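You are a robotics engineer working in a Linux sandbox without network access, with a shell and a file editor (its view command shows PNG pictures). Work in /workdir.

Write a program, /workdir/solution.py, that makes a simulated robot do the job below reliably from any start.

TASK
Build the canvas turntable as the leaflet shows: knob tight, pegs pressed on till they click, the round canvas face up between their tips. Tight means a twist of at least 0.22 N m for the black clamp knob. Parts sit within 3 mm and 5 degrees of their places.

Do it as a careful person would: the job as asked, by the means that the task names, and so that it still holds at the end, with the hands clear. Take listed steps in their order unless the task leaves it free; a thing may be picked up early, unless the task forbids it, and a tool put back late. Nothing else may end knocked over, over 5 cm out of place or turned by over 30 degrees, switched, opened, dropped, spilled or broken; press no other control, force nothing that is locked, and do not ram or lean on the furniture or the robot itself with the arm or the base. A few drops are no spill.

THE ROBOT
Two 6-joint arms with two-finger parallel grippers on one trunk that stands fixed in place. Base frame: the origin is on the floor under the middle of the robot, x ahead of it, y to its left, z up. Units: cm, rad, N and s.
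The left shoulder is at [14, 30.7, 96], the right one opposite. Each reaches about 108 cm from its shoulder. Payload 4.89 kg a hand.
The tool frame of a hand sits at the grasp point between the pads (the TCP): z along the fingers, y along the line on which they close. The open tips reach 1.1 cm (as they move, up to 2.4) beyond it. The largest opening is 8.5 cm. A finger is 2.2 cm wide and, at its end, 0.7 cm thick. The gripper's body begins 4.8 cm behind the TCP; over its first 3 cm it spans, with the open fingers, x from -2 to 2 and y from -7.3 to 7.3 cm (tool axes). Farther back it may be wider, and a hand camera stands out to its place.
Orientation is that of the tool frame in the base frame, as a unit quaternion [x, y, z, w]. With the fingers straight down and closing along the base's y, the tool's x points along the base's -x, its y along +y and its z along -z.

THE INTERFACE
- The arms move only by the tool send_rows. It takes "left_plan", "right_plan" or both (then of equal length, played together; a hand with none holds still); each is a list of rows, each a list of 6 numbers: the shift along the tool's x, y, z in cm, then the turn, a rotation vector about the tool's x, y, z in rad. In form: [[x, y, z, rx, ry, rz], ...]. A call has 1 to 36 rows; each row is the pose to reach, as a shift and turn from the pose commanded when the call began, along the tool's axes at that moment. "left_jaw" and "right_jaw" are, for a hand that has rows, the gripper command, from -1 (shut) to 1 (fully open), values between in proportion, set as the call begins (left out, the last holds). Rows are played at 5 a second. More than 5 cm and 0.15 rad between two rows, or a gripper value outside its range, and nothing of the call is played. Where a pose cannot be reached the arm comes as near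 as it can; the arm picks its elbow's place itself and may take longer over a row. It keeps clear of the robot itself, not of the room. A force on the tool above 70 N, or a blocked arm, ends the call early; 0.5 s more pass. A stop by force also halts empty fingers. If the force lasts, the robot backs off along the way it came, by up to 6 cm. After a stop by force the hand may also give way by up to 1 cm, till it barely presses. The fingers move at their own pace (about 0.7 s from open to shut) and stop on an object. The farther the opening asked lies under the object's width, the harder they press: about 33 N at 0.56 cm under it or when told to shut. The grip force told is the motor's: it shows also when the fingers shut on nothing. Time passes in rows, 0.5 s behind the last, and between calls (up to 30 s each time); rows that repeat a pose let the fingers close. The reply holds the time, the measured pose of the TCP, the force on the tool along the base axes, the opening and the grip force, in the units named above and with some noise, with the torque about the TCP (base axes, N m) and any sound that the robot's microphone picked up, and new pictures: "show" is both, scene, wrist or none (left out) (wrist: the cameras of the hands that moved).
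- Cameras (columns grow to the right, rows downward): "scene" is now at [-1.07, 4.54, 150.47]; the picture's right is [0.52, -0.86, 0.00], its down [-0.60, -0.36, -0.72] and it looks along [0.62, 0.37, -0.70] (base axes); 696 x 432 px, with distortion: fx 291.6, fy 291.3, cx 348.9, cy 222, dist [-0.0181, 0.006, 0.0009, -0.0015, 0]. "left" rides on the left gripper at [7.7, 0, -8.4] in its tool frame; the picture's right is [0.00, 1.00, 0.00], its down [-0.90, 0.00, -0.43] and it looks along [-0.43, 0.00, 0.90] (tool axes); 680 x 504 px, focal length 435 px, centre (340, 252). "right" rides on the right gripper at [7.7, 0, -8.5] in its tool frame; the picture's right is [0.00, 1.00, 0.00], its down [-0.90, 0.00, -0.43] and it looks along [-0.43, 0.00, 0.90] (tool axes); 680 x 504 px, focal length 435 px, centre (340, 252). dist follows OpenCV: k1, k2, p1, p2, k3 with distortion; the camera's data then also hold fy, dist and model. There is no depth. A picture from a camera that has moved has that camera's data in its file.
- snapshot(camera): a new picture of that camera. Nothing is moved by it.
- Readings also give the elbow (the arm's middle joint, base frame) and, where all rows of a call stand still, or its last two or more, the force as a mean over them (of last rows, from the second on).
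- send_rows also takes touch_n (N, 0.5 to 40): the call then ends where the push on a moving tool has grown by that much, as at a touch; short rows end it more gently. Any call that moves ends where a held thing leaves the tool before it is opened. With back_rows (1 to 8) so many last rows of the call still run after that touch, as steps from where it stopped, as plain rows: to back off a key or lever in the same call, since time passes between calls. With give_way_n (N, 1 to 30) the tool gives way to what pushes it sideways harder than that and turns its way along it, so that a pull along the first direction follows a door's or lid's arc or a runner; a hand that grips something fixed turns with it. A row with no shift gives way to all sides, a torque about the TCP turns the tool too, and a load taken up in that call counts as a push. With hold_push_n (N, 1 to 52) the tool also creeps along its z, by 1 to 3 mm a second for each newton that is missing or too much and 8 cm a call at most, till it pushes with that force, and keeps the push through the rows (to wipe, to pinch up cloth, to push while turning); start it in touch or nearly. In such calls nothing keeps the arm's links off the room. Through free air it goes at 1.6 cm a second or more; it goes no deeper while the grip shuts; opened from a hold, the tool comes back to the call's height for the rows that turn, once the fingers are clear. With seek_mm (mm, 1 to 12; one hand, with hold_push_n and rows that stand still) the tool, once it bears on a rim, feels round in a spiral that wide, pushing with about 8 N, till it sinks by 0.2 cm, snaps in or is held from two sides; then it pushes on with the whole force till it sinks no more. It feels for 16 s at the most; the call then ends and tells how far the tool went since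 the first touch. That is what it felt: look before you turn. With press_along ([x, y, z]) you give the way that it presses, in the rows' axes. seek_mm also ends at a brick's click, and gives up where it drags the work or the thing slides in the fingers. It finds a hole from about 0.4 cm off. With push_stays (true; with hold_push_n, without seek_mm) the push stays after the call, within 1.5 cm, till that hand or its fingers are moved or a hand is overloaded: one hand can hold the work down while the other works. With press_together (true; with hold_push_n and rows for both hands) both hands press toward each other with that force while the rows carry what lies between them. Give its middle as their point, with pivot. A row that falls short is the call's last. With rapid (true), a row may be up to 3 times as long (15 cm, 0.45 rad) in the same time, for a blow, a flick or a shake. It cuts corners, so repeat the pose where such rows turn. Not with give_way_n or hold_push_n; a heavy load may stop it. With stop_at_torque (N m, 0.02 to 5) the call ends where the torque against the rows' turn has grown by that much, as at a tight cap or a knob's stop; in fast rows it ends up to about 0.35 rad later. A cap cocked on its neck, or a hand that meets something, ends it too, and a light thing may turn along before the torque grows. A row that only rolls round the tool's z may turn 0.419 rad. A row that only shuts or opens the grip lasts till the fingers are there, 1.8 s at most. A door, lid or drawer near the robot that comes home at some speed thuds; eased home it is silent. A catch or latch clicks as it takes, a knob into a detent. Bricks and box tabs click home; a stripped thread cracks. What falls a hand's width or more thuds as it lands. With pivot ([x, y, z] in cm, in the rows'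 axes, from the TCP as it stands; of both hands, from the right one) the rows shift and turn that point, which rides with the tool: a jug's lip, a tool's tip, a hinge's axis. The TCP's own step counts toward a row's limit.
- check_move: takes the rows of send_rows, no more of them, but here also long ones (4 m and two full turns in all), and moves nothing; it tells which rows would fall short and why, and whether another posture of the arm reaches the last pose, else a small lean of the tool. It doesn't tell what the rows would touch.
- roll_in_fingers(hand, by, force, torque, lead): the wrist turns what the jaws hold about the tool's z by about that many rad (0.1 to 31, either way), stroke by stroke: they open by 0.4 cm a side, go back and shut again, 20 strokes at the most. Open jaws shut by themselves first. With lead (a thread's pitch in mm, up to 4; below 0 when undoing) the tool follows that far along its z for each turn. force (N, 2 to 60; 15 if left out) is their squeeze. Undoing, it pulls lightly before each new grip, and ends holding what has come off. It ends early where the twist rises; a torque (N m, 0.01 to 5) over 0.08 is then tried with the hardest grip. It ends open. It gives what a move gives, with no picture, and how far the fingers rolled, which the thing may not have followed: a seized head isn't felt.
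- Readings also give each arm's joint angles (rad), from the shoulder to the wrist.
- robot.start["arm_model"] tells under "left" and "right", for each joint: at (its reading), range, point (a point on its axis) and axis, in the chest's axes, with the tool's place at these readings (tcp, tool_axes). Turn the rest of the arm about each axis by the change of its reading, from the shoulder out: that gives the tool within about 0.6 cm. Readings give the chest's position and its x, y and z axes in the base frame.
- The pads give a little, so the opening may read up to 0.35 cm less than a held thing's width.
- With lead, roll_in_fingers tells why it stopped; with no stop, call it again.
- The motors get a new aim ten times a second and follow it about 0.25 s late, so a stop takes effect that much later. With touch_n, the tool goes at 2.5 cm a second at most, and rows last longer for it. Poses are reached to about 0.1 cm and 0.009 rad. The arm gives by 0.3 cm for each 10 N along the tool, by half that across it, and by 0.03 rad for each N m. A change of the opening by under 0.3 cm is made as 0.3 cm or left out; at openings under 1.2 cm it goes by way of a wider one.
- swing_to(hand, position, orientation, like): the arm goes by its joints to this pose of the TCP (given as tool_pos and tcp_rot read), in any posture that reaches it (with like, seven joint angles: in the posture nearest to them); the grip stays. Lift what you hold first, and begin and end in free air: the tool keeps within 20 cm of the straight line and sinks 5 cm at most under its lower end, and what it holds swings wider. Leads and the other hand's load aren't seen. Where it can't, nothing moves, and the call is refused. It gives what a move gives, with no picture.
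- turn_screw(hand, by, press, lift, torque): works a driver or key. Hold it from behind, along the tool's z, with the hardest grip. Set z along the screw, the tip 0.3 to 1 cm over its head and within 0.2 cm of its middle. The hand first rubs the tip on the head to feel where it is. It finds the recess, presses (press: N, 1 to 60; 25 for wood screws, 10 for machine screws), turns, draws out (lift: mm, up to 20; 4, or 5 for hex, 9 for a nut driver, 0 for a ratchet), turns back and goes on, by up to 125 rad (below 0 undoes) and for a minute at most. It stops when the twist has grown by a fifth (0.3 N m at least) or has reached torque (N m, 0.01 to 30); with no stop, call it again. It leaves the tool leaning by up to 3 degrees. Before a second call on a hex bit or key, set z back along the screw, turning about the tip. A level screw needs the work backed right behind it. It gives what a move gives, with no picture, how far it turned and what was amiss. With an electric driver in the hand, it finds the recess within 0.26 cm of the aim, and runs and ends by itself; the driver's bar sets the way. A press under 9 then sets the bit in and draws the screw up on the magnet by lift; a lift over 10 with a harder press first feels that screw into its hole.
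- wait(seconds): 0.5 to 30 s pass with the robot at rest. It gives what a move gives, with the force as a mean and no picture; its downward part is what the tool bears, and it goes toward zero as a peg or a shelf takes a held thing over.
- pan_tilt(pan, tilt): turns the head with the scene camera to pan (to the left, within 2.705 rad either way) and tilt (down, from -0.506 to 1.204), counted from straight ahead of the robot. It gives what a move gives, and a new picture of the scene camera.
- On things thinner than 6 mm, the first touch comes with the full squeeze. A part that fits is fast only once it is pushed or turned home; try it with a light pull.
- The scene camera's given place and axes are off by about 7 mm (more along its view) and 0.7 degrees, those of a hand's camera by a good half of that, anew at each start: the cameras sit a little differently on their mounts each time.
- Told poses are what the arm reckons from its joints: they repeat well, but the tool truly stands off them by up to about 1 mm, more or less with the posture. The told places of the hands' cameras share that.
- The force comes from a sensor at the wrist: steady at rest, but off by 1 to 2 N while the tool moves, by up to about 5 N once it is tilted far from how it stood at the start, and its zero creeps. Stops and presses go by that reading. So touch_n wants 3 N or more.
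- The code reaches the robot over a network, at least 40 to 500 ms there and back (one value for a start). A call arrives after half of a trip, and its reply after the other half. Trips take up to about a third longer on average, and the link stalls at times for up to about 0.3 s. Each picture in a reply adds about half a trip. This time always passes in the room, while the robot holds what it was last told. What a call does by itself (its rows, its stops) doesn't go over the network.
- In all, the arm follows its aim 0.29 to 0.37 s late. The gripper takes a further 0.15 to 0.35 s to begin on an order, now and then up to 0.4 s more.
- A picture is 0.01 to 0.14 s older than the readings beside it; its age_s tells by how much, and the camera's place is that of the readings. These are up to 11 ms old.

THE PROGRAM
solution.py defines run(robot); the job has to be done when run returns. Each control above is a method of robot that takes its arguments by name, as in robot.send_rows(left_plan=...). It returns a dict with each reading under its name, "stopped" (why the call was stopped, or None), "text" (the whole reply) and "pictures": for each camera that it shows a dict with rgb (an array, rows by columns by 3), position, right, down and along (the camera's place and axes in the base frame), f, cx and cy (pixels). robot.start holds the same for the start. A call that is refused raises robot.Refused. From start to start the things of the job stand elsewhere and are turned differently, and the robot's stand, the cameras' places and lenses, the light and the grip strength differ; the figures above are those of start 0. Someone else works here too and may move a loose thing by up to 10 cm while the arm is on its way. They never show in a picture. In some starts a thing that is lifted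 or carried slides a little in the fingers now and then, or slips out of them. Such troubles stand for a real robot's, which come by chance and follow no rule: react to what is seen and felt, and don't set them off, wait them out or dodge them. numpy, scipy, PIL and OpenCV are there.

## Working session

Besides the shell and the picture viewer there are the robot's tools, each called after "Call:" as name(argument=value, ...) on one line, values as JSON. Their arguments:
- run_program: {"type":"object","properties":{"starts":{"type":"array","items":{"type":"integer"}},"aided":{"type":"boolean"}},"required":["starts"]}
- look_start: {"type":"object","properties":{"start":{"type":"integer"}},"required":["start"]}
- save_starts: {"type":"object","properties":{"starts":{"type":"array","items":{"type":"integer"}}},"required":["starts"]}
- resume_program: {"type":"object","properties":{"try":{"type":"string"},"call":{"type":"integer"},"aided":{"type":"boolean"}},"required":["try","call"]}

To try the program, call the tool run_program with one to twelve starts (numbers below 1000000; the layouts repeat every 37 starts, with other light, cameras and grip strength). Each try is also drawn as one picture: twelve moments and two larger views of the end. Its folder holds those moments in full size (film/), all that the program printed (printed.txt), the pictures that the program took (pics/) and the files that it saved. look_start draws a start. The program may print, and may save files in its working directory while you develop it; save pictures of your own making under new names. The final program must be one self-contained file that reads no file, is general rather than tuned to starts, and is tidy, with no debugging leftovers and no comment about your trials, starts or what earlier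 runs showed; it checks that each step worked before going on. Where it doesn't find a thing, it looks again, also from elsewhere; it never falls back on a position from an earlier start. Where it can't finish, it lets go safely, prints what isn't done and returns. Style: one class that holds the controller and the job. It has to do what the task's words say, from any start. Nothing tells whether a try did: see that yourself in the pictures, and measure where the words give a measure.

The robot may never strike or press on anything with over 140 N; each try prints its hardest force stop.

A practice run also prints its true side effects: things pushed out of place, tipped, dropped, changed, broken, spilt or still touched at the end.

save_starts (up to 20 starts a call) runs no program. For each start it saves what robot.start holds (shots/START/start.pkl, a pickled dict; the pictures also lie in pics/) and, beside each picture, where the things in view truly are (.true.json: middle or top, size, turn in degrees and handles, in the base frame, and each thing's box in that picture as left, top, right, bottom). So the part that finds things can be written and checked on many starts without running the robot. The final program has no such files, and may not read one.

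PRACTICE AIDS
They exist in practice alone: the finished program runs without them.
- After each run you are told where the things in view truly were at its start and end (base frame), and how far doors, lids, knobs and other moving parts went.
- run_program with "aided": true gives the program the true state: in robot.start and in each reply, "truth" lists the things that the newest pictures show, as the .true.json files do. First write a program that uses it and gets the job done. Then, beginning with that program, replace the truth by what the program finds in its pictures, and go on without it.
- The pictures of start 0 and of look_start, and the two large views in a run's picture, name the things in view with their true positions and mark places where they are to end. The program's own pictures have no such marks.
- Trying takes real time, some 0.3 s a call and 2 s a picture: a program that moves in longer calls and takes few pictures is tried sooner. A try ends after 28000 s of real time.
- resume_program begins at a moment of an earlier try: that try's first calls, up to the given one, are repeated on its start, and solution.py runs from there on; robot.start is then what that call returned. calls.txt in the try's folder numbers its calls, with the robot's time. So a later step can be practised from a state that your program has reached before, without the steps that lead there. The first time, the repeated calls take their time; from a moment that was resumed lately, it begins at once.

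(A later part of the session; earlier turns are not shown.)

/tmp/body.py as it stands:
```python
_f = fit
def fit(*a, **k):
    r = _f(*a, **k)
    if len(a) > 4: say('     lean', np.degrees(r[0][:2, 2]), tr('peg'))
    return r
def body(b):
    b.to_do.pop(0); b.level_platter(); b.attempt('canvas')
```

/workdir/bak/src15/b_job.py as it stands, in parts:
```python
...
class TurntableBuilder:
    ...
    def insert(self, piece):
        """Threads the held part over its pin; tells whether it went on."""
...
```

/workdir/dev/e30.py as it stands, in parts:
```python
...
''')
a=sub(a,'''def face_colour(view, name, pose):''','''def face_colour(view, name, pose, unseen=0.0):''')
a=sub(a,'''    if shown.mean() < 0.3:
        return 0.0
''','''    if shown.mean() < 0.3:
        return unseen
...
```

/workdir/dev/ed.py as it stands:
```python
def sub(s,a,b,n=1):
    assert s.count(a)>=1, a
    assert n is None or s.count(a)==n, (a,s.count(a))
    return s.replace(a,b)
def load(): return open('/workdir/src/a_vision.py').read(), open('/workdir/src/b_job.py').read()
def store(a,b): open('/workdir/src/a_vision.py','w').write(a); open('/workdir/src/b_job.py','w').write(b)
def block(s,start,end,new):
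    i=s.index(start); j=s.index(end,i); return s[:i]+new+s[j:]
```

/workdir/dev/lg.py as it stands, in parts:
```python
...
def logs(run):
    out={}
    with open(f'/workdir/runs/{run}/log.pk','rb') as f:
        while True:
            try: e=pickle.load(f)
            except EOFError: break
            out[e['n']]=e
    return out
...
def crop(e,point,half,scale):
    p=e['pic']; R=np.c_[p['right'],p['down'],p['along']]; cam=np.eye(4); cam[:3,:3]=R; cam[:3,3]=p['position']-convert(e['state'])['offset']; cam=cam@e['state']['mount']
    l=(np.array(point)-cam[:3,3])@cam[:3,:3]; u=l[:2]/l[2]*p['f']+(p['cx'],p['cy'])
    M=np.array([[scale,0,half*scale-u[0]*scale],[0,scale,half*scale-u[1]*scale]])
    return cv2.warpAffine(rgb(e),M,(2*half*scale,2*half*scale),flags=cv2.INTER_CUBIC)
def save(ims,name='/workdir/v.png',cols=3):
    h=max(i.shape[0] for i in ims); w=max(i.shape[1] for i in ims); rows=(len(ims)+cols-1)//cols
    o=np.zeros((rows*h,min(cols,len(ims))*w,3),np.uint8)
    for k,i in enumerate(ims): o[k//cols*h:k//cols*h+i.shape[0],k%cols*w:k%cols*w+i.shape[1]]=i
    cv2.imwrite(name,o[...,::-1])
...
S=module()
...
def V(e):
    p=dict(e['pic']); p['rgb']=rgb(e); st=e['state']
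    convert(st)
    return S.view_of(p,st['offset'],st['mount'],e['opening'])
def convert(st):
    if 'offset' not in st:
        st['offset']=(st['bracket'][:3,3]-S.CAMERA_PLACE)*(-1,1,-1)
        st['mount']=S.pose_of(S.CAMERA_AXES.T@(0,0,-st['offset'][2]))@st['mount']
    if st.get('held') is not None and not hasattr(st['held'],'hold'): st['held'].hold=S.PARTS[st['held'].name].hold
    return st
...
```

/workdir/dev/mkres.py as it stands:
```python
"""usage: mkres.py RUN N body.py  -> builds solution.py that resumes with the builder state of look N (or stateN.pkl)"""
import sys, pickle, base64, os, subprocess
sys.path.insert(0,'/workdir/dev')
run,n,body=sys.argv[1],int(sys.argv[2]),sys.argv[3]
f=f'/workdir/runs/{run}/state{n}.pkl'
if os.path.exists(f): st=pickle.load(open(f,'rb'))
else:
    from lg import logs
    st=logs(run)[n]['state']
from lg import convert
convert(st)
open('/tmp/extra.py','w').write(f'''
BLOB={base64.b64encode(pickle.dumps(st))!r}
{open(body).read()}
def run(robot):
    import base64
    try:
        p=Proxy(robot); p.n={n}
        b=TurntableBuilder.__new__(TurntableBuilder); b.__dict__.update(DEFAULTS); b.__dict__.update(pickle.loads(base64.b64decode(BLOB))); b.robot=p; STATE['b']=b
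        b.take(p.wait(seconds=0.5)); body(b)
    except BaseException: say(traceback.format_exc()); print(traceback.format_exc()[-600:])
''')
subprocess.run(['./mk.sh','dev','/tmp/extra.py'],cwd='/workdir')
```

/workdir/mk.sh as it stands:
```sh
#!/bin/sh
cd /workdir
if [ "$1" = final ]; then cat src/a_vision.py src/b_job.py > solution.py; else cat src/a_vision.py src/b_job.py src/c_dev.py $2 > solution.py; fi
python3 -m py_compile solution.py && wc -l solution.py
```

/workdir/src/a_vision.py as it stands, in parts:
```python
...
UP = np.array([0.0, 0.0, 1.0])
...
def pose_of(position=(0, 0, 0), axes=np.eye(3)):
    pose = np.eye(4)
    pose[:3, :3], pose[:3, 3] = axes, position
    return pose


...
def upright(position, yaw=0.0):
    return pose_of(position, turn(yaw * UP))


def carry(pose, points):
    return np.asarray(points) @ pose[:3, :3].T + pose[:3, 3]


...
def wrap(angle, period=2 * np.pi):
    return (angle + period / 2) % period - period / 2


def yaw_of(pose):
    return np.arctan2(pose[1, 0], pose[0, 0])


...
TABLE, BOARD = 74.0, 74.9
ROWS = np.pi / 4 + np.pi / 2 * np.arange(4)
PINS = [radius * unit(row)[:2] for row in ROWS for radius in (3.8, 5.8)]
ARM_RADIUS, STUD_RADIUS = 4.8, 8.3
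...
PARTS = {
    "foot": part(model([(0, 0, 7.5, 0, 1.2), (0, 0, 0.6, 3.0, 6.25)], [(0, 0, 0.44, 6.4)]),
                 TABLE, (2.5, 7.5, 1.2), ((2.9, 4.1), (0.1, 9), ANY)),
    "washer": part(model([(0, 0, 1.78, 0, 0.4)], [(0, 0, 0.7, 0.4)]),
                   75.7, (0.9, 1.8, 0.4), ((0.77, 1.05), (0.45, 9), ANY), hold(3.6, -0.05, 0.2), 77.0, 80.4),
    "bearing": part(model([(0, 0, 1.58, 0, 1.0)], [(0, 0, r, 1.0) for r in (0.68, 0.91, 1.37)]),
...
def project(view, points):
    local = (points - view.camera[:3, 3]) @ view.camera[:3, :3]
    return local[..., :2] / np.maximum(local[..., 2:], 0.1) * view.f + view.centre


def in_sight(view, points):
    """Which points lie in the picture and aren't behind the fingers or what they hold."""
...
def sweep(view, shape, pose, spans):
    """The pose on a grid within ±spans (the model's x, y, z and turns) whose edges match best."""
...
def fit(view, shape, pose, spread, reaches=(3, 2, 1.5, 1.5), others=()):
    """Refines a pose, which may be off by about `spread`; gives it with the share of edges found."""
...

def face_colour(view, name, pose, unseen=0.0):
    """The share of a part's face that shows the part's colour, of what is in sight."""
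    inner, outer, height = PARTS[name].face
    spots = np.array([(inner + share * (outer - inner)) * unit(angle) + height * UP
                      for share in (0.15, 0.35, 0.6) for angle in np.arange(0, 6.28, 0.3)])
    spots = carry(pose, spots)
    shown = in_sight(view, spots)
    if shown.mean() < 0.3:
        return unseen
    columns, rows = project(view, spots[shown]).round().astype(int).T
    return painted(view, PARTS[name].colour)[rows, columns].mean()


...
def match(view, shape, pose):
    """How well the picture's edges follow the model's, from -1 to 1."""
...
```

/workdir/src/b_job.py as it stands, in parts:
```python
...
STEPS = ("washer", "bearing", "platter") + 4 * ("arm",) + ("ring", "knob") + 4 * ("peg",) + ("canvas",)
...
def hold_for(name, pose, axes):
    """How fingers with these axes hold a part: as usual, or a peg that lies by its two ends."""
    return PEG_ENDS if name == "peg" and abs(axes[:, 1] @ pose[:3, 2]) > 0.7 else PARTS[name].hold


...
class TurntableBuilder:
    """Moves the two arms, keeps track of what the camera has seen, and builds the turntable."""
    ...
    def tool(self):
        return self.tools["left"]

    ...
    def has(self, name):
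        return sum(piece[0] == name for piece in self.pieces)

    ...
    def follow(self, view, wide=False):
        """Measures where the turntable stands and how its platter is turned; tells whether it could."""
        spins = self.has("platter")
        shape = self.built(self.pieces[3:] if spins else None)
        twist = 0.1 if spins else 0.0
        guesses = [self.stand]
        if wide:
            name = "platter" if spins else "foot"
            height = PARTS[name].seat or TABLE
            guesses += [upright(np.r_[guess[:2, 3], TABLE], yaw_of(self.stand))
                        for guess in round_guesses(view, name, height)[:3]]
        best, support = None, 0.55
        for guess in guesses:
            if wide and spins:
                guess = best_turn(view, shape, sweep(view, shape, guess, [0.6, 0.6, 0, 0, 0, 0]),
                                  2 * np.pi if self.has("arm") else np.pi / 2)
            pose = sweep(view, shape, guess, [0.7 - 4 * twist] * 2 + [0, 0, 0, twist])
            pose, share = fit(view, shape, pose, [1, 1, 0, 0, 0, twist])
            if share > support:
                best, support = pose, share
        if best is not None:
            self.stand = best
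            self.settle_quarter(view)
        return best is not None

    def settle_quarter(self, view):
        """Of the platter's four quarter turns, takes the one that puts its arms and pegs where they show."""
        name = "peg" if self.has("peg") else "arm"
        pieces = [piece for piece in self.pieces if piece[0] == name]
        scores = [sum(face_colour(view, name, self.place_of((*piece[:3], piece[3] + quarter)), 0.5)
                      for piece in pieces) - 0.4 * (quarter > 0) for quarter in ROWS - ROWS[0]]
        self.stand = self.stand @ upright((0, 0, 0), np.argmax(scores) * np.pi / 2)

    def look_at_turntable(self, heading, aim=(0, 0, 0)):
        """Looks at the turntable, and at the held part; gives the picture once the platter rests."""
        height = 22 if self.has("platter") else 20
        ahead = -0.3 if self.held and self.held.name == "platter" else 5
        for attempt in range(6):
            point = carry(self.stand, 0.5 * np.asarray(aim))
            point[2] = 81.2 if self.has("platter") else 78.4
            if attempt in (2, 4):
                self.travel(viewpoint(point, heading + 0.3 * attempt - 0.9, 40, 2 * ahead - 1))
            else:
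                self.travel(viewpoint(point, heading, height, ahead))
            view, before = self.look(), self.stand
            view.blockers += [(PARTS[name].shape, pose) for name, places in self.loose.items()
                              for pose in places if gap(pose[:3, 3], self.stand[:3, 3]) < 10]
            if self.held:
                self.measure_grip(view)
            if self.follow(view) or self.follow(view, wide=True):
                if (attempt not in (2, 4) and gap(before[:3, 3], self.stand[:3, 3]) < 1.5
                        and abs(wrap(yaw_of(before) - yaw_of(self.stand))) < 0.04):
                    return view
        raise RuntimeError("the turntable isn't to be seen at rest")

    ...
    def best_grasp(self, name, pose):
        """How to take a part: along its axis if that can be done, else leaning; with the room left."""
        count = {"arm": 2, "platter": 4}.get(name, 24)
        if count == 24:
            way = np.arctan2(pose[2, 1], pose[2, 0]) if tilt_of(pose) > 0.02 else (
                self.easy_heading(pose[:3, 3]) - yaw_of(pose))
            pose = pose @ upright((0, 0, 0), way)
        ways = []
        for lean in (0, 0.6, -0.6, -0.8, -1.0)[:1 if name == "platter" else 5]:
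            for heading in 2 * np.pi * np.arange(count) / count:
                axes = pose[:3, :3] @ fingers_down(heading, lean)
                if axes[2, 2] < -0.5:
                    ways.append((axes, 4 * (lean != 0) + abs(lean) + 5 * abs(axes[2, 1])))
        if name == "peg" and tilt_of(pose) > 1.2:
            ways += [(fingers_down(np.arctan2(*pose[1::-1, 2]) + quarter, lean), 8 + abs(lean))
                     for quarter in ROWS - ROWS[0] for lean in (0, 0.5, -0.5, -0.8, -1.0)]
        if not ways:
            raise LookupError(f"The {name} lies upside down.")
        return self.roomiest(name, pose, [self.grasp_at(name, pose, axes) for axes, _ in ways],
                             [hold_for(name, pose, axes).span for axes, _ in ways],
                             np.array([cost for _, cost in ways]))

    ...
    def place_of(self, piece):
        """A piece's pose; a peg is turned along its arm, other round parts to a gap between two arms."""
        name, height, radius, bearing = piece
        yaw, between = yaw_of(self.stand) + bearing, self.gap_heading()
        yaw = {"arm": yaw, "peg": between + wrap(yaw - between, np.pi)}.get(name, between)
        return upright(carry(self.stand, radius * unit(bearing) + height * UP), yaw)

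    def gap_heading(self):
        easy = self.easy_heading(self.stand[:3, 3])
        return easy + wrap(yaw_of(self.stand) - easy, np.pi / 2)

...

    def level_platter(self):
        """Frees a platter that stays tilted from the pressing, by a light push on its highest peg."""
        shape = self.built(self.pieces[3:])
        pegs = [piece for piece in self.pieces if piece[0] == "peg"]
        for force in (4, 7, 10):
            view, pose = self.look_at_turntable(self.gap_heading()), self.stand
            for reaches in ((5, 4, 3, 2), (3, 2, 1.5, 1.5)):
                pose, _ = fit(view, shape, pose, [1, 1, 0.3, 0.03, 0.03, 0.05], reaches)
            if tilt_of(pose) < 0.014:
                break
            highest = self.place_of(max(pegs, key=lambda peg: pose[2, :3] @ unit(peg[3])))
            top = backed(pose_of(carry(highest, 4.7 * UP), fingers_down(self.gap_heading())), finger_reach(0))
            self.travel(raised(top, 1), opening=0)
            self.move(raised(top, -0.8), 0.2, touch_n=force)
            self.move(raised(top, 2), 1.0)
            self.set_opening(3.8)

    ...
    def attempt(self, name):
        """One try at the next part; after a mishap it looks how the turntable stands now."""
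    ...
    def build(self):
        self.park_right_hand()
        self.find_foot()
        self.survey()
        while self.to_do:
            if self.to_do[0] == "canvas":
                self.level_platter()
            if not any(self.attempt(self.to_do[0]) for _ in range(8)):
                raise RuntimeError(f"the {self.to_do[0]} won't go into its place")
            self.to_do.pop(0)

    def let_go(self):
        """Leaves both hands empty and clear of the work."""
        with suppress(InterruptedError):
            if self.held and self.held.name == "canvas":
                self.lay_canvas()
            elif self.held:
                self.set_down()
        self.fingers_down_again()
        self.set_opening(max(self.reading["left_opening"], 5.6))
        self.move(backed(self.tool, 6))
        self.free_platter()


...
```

```bash
cd /workdir/dev && cat > c22.py <<'E'
from lg import *
def B(e):
    b=S.TurntableBuilder.__new__(S.TurntableBuilder); b.__dict__.update(convert(e['state'])); return b
ims=[]
for run,n in (('024_start61',259),('024_start60',239),('024_start61',301)):
    e=logs(run)[n]; b=B(e); v=V(e); b.follow(v)
    p=[p for p in b.pieces if p[0]=='peg'][0]; pl=b.place_of(p); pt=S.carry(pl,3.7*S.UP)
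    ims.append(crop(e,pt,50,3))
    u=S.project(v,pt).round().astype(int)
    print(run,n,v.colour[u[1]-16:u[1]+17:8,u[0]-16:u[0]+17:8].reshape(-1,3).T, v.smooth[u[1]+12,u[0]])
save(ims)
E
python3 c22.py
```

```text
024_start61 259 [[ 0.79  0.76  0.78  0.71  0.42  0.76  0.75  0.74  0.61  0.4   0.47  0.48  0.6   0.49  0.47  0.41  0.46  0.41  0.49  0.6   0.86  0.87  1.06  1.    1.02]
 [ 1.05  1.05  1.    0.97  0.52  0.96  0.95  0.91  0.83  0.53  0.53  0.55  0.68  0.61  0.54  0.55  0.56  0.55  0.59  0.42  0.46  0.53  0.53  0.5   0.52]
 [-1.36 -1.32 -1.31 -1.62 -1.1  -1.36 -1.3  -1.36 -1.73 -1.06 -1.04 -1.02 -1.34 -1.27 -0.99 -1.   -0.99 -0.96 -1.   -1.04 -0.78 -0.88 -1.06 -1.08 -1.19]] [90.98 53.91 32.98]
024_start60 239 [[ 0.46  0.59  0.78  0.81  0.77  0.35  0.56  0.79  0.79  0.78  0.39  0.43  0.69  0.74  0.71  0.44  0.54  0.45  0.52  0.46  0.72  0.45  0.46  0.49  0.42]
 [ 0.6   0.94  1.07  1.13  1.1   0.53  0.93  1.1   1.06  1.09  0.55  0.98  0.97  1.01  0.97  0.59  0.72  0.59  0.61  0.55  0.6   0.57  0.58  0.55  0.56]
 [-1.6  -1.99 -1.63 -1.55 -1.57 -1.49 -2.09 -1.77 -1.55 -1.61 -1.45 -2.36 -1.76 -1.59 -1.57 -1.33 -2.09 -1.33 -1.31 -1.24 -1.74 -1.19 -1.33 -1.28 -1.23]] [63.74 34.4  24.23]
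024_start61 301 [[ 0.98  0.9   0.82  0.85  0.96  0.92  0.82  0.9   0.96  0.91  0.81  0.83  0.92  1.1   1.1   0.82  0.82  0.93  1.08  1.02  0.93  0.76  0.85  0.86  1.04]
 [ 0.48  0.57  0.59  0.62  0.52  0.54  1.34  1.25  1.12  0.81  0.57  1.26  1.26  0.42  0.41  0.6   1.21  1.19  0.41  0.48  0.54  0.82  1.05  0.71  0.47]
 [-0.01 -0.08 -0.11 -0.13 -0.04 -0.06 -0.9  -0.58 -0.44 -0.27 -0.1  -0.73 -0.56  0.05  0.06 -0.12 -0.66 -0.49  0.06 -0.01 -0.06 -0.34 -0.44 -0.2   0.01]] [253.68 109.31  33.25]
```

View /workdir/v.png

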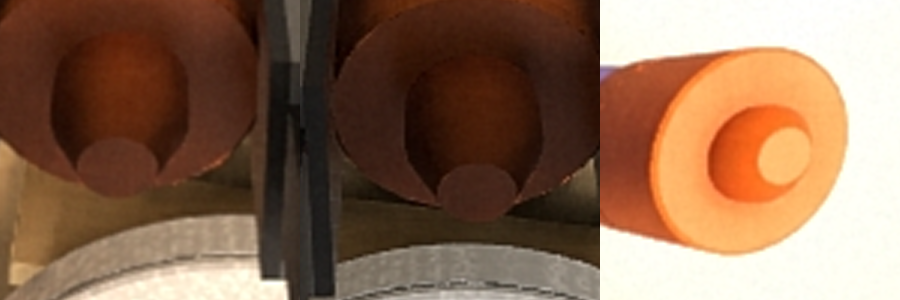

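```bash
cd /workdir/dev && cat > c21.py <<'E'
from lg import *
import glob,os,sys
def B(e):
    b=S.TurntableBuilder.__new__(S.TurntableBuilder); b.__dict__.update(convert(e['state'])); return b
R={}
for run in sorted(glob.glob('/workdir/runs/024*')+glob.glob('/workdir/runs/020*')):
    L=logs(os.path.basename(run))
    for n,e in L.items():
        if not e['where'].startswith(('look_at_turntable','seated')): continue
        if 'start67' in run and n>300: continue
        b=B(e)
        name='peg' if b.has('peg') else 'arm'
        if b.has(name) in (0,): continue
        v=V(e)
        if b.held: v.blockers.append((S.PARTS[b.held.name].shape, v.tool@b.held.grip))
        b.settle_quarter=lambda v:None
        if not (b.follow(v) or b.follow(v,wide=True)): continue
        pieces=[p for p in b.pieces if p[0]==name]
        for row in S.ROWS:
            pl=b.place_of((*pieces[0][:3],row)); occ=any(p[3]==row for p in pieces)
            c=S.face_colour(v,name,pl,-1)
            if c<0: continue
            sh=S.PARTS[name].shape
            m=S.fit(v,sh,S.sweep(v,sh,pl,[0.15,0.15,0,0,0,0]),[0.1,0.1,0.1,0,0,0])[1]
            R.setdefault((name,occ),[]).append((c,m,S.match(v,sh,S.sweep(v,sh,pl,[0.15,0.15,0,0,0,0]))))
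for k,x in R.items():
    print(k,len(x)); print(np.percentile(np.array(x),[0,2,10,50,90,98,100],axis=0).T)
E
python3 c21.py
```

```text
('arm', True) 502
[[0.97 0.97 0.98 1.   1.   1.   1.  ]
 [0.34 0.43 0.6  0.7  0.83 0.88 0.91]
 [0.48 0.58 0.68 0.84 0.91 0.94 0.95]]
('arm', False) 173
[[0.   0.   0.   0.   0.   0.   0.  ]
 [0.11 0.14 0.16 0.21 0.28 0.31 0.33]
 [0.01 0.05 0.08 0.13 0.28 0.32 0.34]]
('peg', True) 186
[[0.21 0.38 0.68 0.89 0.99 1.   1.  ]
 [0.52 0.58 0.64 0.76 0.86 0.9  0.92]
 [0.66 0.75 0.8  0.88 0.93 0.95 0.97]]
('peg', False) 118
[[0.   0.   0.   0.   0.   0.   0.  ]
 [0.08 0.09 0.11 0.16 0.26 0.31 0.35]
 [0.   0.03 0.05 0.1  0.22 0.26 0.3 ]]
```

```bash
cd /workdir && cat > dev/e31.py <<'E'
from ed import *
a,b=load()
a=sub(a,'''def face_colour(view, name, pose, unseen=0.0):''','''def face_colour(view, name, pose):''')
a=sub(a,'''        return unseen
''','''        return 0.0
''')
b=sub(b,'''            self.stand = best
            self.settle_quarter(view)
''','''            self.stand = best
''')
b=block(b,'''    def settle_quarter(self, view):''','''    def look_at_turntable''','''    def shows(self, view, piece):
        """1 if the picture shows this piece in its place, -1 if it shows the place empty, else 0."""
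        part, pose = PARTS[piece[0]], self.place_of(piece)
        if not in_sight(view, carry(pose, [part.face[2] * UP]))[0]:
            return 0
        return np.sign(match(view, part.shape, sweep(view, part.shape, pose, [0.2, 0.2, 0, 0, 0, 0])) - 0.42)

    def settle_quarter(self, view):
        """Of the platter's quarter turns, takes the one that puts its arms or pegs where they show."""
        pieces = [piece for piece in self.pieces if piece[0] == ("peg" if self.has("peg") else "arm")]
        votes = [sum(self.shows(view, (*piece[:3], piece[3] + quarter)) for piece in pieces)
                 for quarter in QUARTERS]
        self.stand = self.stand @ upright((0, 0, 0), QUARTERS[np.argmax(votes)])

''')
b=sub(b,'''            if self.follow(view) or self.follow(view, wide=True):
                if (attempt not in''','''            if self.follow(view) or self.follow(view, wide=True):
                self.settle_quarter(view)
                if (attempt not in''')
b=sub(b,"for quarter in ROWS - ROWS[0] for lean","for quarter in QUARTERS for lean")
a=sub(a,'''ROWS = np.pi / 4 + np.pi / 2 * np.arange(4)
''','''QUARTERS = np.pi / 2 * np.arange(4)
ROWS = np.pi / 4 + QUARTERS
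''')
b=sub(b,'''    def level_platter(self):''','''    def count_pegs(self):
        """Puts a peg whose stud is seen to be empty back among the things to do."""
        view = self.look_at_turntable(self.gap_heading())
        for piece in [piece for piece in self.pieces if piece[0] == "peg" and self.shows(view, piece) < 0]:
            self.pieces.remove(piece)
            self.to_do.insert(0, "peg")

    def level_platter(self):''')
b=block(b,'''        while self.to_do:
''','''    def let_go''','''        for _ in range(len(STEPS) + 3):
            if self.to_do[0] == "canvas":
                self.level_platter()
                self.count_pegs()
            if not any(self.attempt(self.to_do[0]) for _ in range(8)):
                break
            self.to_do.pop(0)
            if not self.to_do:
                return
        raise RuntimeError(f"the {self.to_do[0]} won't go into its place")

''')
store(a,b)
E
cd dev && python3 e31.py && cat > c23.py <<'E'
from lg import *
import glob,os,sys
def B(e):
    b=S.TurntableBuilder.__new__(S.TurntableBuilder); b.__dict__.update(convert(e['state'])); return b
tot=0
for run in sorted(glob.glob('/workdir/runs/024*')):
    L=logs(os.path.basename(run))
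    for n,e in L.items():
        if not e['where'].startswith(('look_at_turntable',)): continue
        b=B(e)
        if not b.has('arm'): continue
        v=V(e)
        if b.held: v.blockers.append((S.PARTS[b.held.name].shape, v.tool@b.held.grip))
        if not (b.follow(v) or b.follow(v,wide=True)): continue
        y=S.yaw_of(b.stand); b.settle_quarter(v); tot+=1
        if abs(S.wrap(S.yaw_of(b.stand)-y))>0.1 or b.has('peg')==4: print(run[-11:],n,round(S.wrap(S.yaw_of(b.stand)-y),2),[b.shows(v,p) for p in b.pieces if p[0]=='peg'])
print(tot)
# lying peg in 57
L=logs('024_start57'); e=L[282]; b=B(e); b.bases=e['state']['bases']
pose=S.pose_of((51.38,57.17,75.19),S.Rotation.from_euler('ZY',[np.radians(50.7),np.radians(89.7)]).as_matrix())
b.loose['peg']=[p for p in b.loose['peg'] if p[1,3]<40]+[pose]
goal,room=b.best_grasp('peg',pose); print(goal,room,S.hold_for('peg',pose,goal[:3,:3]))
E
python3 c23.py
```

```text
024_start60 296 0.0 [np.float64(1.0), np.float64(1.0), np.float64(1.0), np.float64(1.0)]
024_start61 315 0.0 [np.float64(1.0), np.float64(1.0), np.float64(1.0), np.float64(1.0)]
024_start62 302 0.0 [np.float64(1.0), np.float64(1.0), np.float64(1.0), np.float64(1.0)]
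024_start64 298 0.0 [np.float64(1.0), np.float64(1.0), np.float64(1.0), np.float64(1.0)]
024_start65 303 0.0 [np.float64(1.0), np.float64(1.0), np.float64(1.0), np.float64(1.0)]
024_start66 295 0.0 [np.float64(1.0), np.float64(1.0), np.float64(1.0), np.float64(1.0)]
024_start67 304 1.57 [np.float64(1.0), 0, np.float64(1.0)]
024_start67 306 1.57 [np.float64(1.0), 0, np.float64(1.0)]
024_start67 310 1.57 [0, np.float64(1.0), np.float64(1.0)]
024_start67 312 1.57 [0, np.float64(1.0), np.float64(1.0)]
024_start67 316 1.57 [0, np.float64(1.0), np.float64(1.0)]
024_start67 320 1.57 [0, np.float64(1.0), np.float64(1.0)]
024_start67 336 1.57 [0, np.float64(1.0), np.float64(1.0)]
024_start67 340 1.57 [0, np.float64(1.0), np.float64(1.0)]
024_start67 344 1.57 [0, np.float64(1.0), np.float64(1.0)]
024_start67 348 1.57 [0, np.float64(1.0), np.float64(1.0)]
024_start67 364 1.57 [0, np.float64(1.0), np.float64(1.0)]
024_start67 368 1.57 [0, np.float64(1.0), np.float64(1.0)]
024_start67 372 1.57 [0, np.float64(1.0), np.float64(1.0)]
024_start67 376 1.57 [0, np.float64(1.0), np.float64(1.0)]
024_start67 410 0.0 [np.float64(-1.0), np.float64(1.0), np.float64(1.0), np.float64(1.0)]
91
[[-0.68  0.63  0.37 52.46]
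 [ 0.56  0.77 -0.3  59.33]
 [-0.48  0.   -0.88 76.46]
 [ 0.    0.    0.    1.  ]] 0.1855734350415077 namespace(width=4.7, tips=1.35, middle=2.35, span=6.1)
```

```bash
cd /workdir && cat > dev/b30.py <<'E'
def cont(b):
    for n in ('find_foot','survey'): setattr(TurntableBuilder, n, lambda s: None)
    _park = TurntableBuilder.park_right_hand
    TurntableBuilder.park_right_hand = lambda s: _park(s) if s.steadying else None
    b.build(); print('BUILT')
def body(b):
    b.look_at_turntable(b.gap_heading())
    cont(b)
E
python3 dev/mkres.py 024_start57 274 dev/b30.py
```

```text
1762 solution.py
```

Call:
resume_program(try="024_start57", call=274, aided=true)

```text
start 57: the program ran to its end; ended at 1038 s after 160 calls; force stops 0; side effects: none; picture: runs/025_start57/film.png
truly, at the start (base frame, cm): turntable foot middle [60.2, 54.5, 77.2], turned -58.0 degrees; bronze thrust washer middle [41.5, 81.5, 75.9], turned -45.0 degrees; ball bearing middle [72.6, 33.5, 75.4], turned -47.0 degrees; aluminium platter middle [50.9, 73.5, 78.7], turned -25.0 degrees; purple turntable arm middle [31.1, 70.1, 76.6], turned 45.0 degrees; purple turntable arm middle [34.9, 66.2, 76.6], turned -135.0 degrees; purple turntable arm middle [38.7, 62.4, 76.6], turned -135.0 degrees; purple turntable arm middle [42.5, 58.6, 76.6], turned 45.0 degrees; yellow clamp ring middle [77.9, 27.8, 75.5], turned -47.0 degrees; round blank canvas middle [88.3, 35.8, 79.7], turned -47.0 degrees; black clamp knob middle [83.8, 21.4, 75.8], turned -47.0 degrees; orange canvas peg middle [67.7, 27.8, 77.2], turned -47.0 degrees; orange canvas peg middle [71.4, 23.8, 77.2], turned -47.0 degrees; orange canvas peg middle [75.0, 19.8, 77.2], turned -47.0 degrees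; orange canvas peg middle [78.7, 15.9, 77.2], turned -47.0 degrees; arm board middle [42.8, 70.3, 75.4], turned -45.0 degrees
truly, at the end (base frame, cm): turntable foot middle [60.2, 54.5, 77.2], turned -58.0 degrees; aluminium platter middle [60.1, 54.5, 81.4], turned -26.0 degrees; purple turntable arm middle [55.0, 57.0, 82.1], turned 154.0 degrees; purple turntable arm middle [57.7, 49.4, 82.1], turned -114.0 degrees; round blank canvas middle [60.1, 54.5, 86.6], turned -53.0 degrees; orange canvas peg middle [63.8, 61.9, 84.4], turned 33.0 degrees; orange canvas peg middle [52.7, 58.1, 84.4], turned -58.0 degrees; orange canvas peg middle [67.5, 50.8, 84.4], turned -72.0 degrees; orange canvas peg middle [56.6, 47.1, 84.4], turned 56.0 degrees; turntable leaflet middle [90.6, 69.0, 87.3], turned -42.0 degrees; arm board middle [42.8, 70.4, 75.4], turned -45.0 degrees
truly, parts that move: berry bottle lid turns from 0 (shut) to 150 (open) degrees: 0 at the start, 0 to 0 on the way, 0 at the end; teal card tray front wall turns from 90 (shut) to 0 (open) degrees: 0 at the start, 0 to 0 on the way, 0 at the end; violet bottle lid turns from 0 (shut) to 150 (open) degrees: 0 at the start, 0 to 0 on the way, 0 at the end
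peg FAILED@305 peg FAILED@321 peg@342 peg@363 peg FAILED@383 peg@405 canvas@434 BUILT
```

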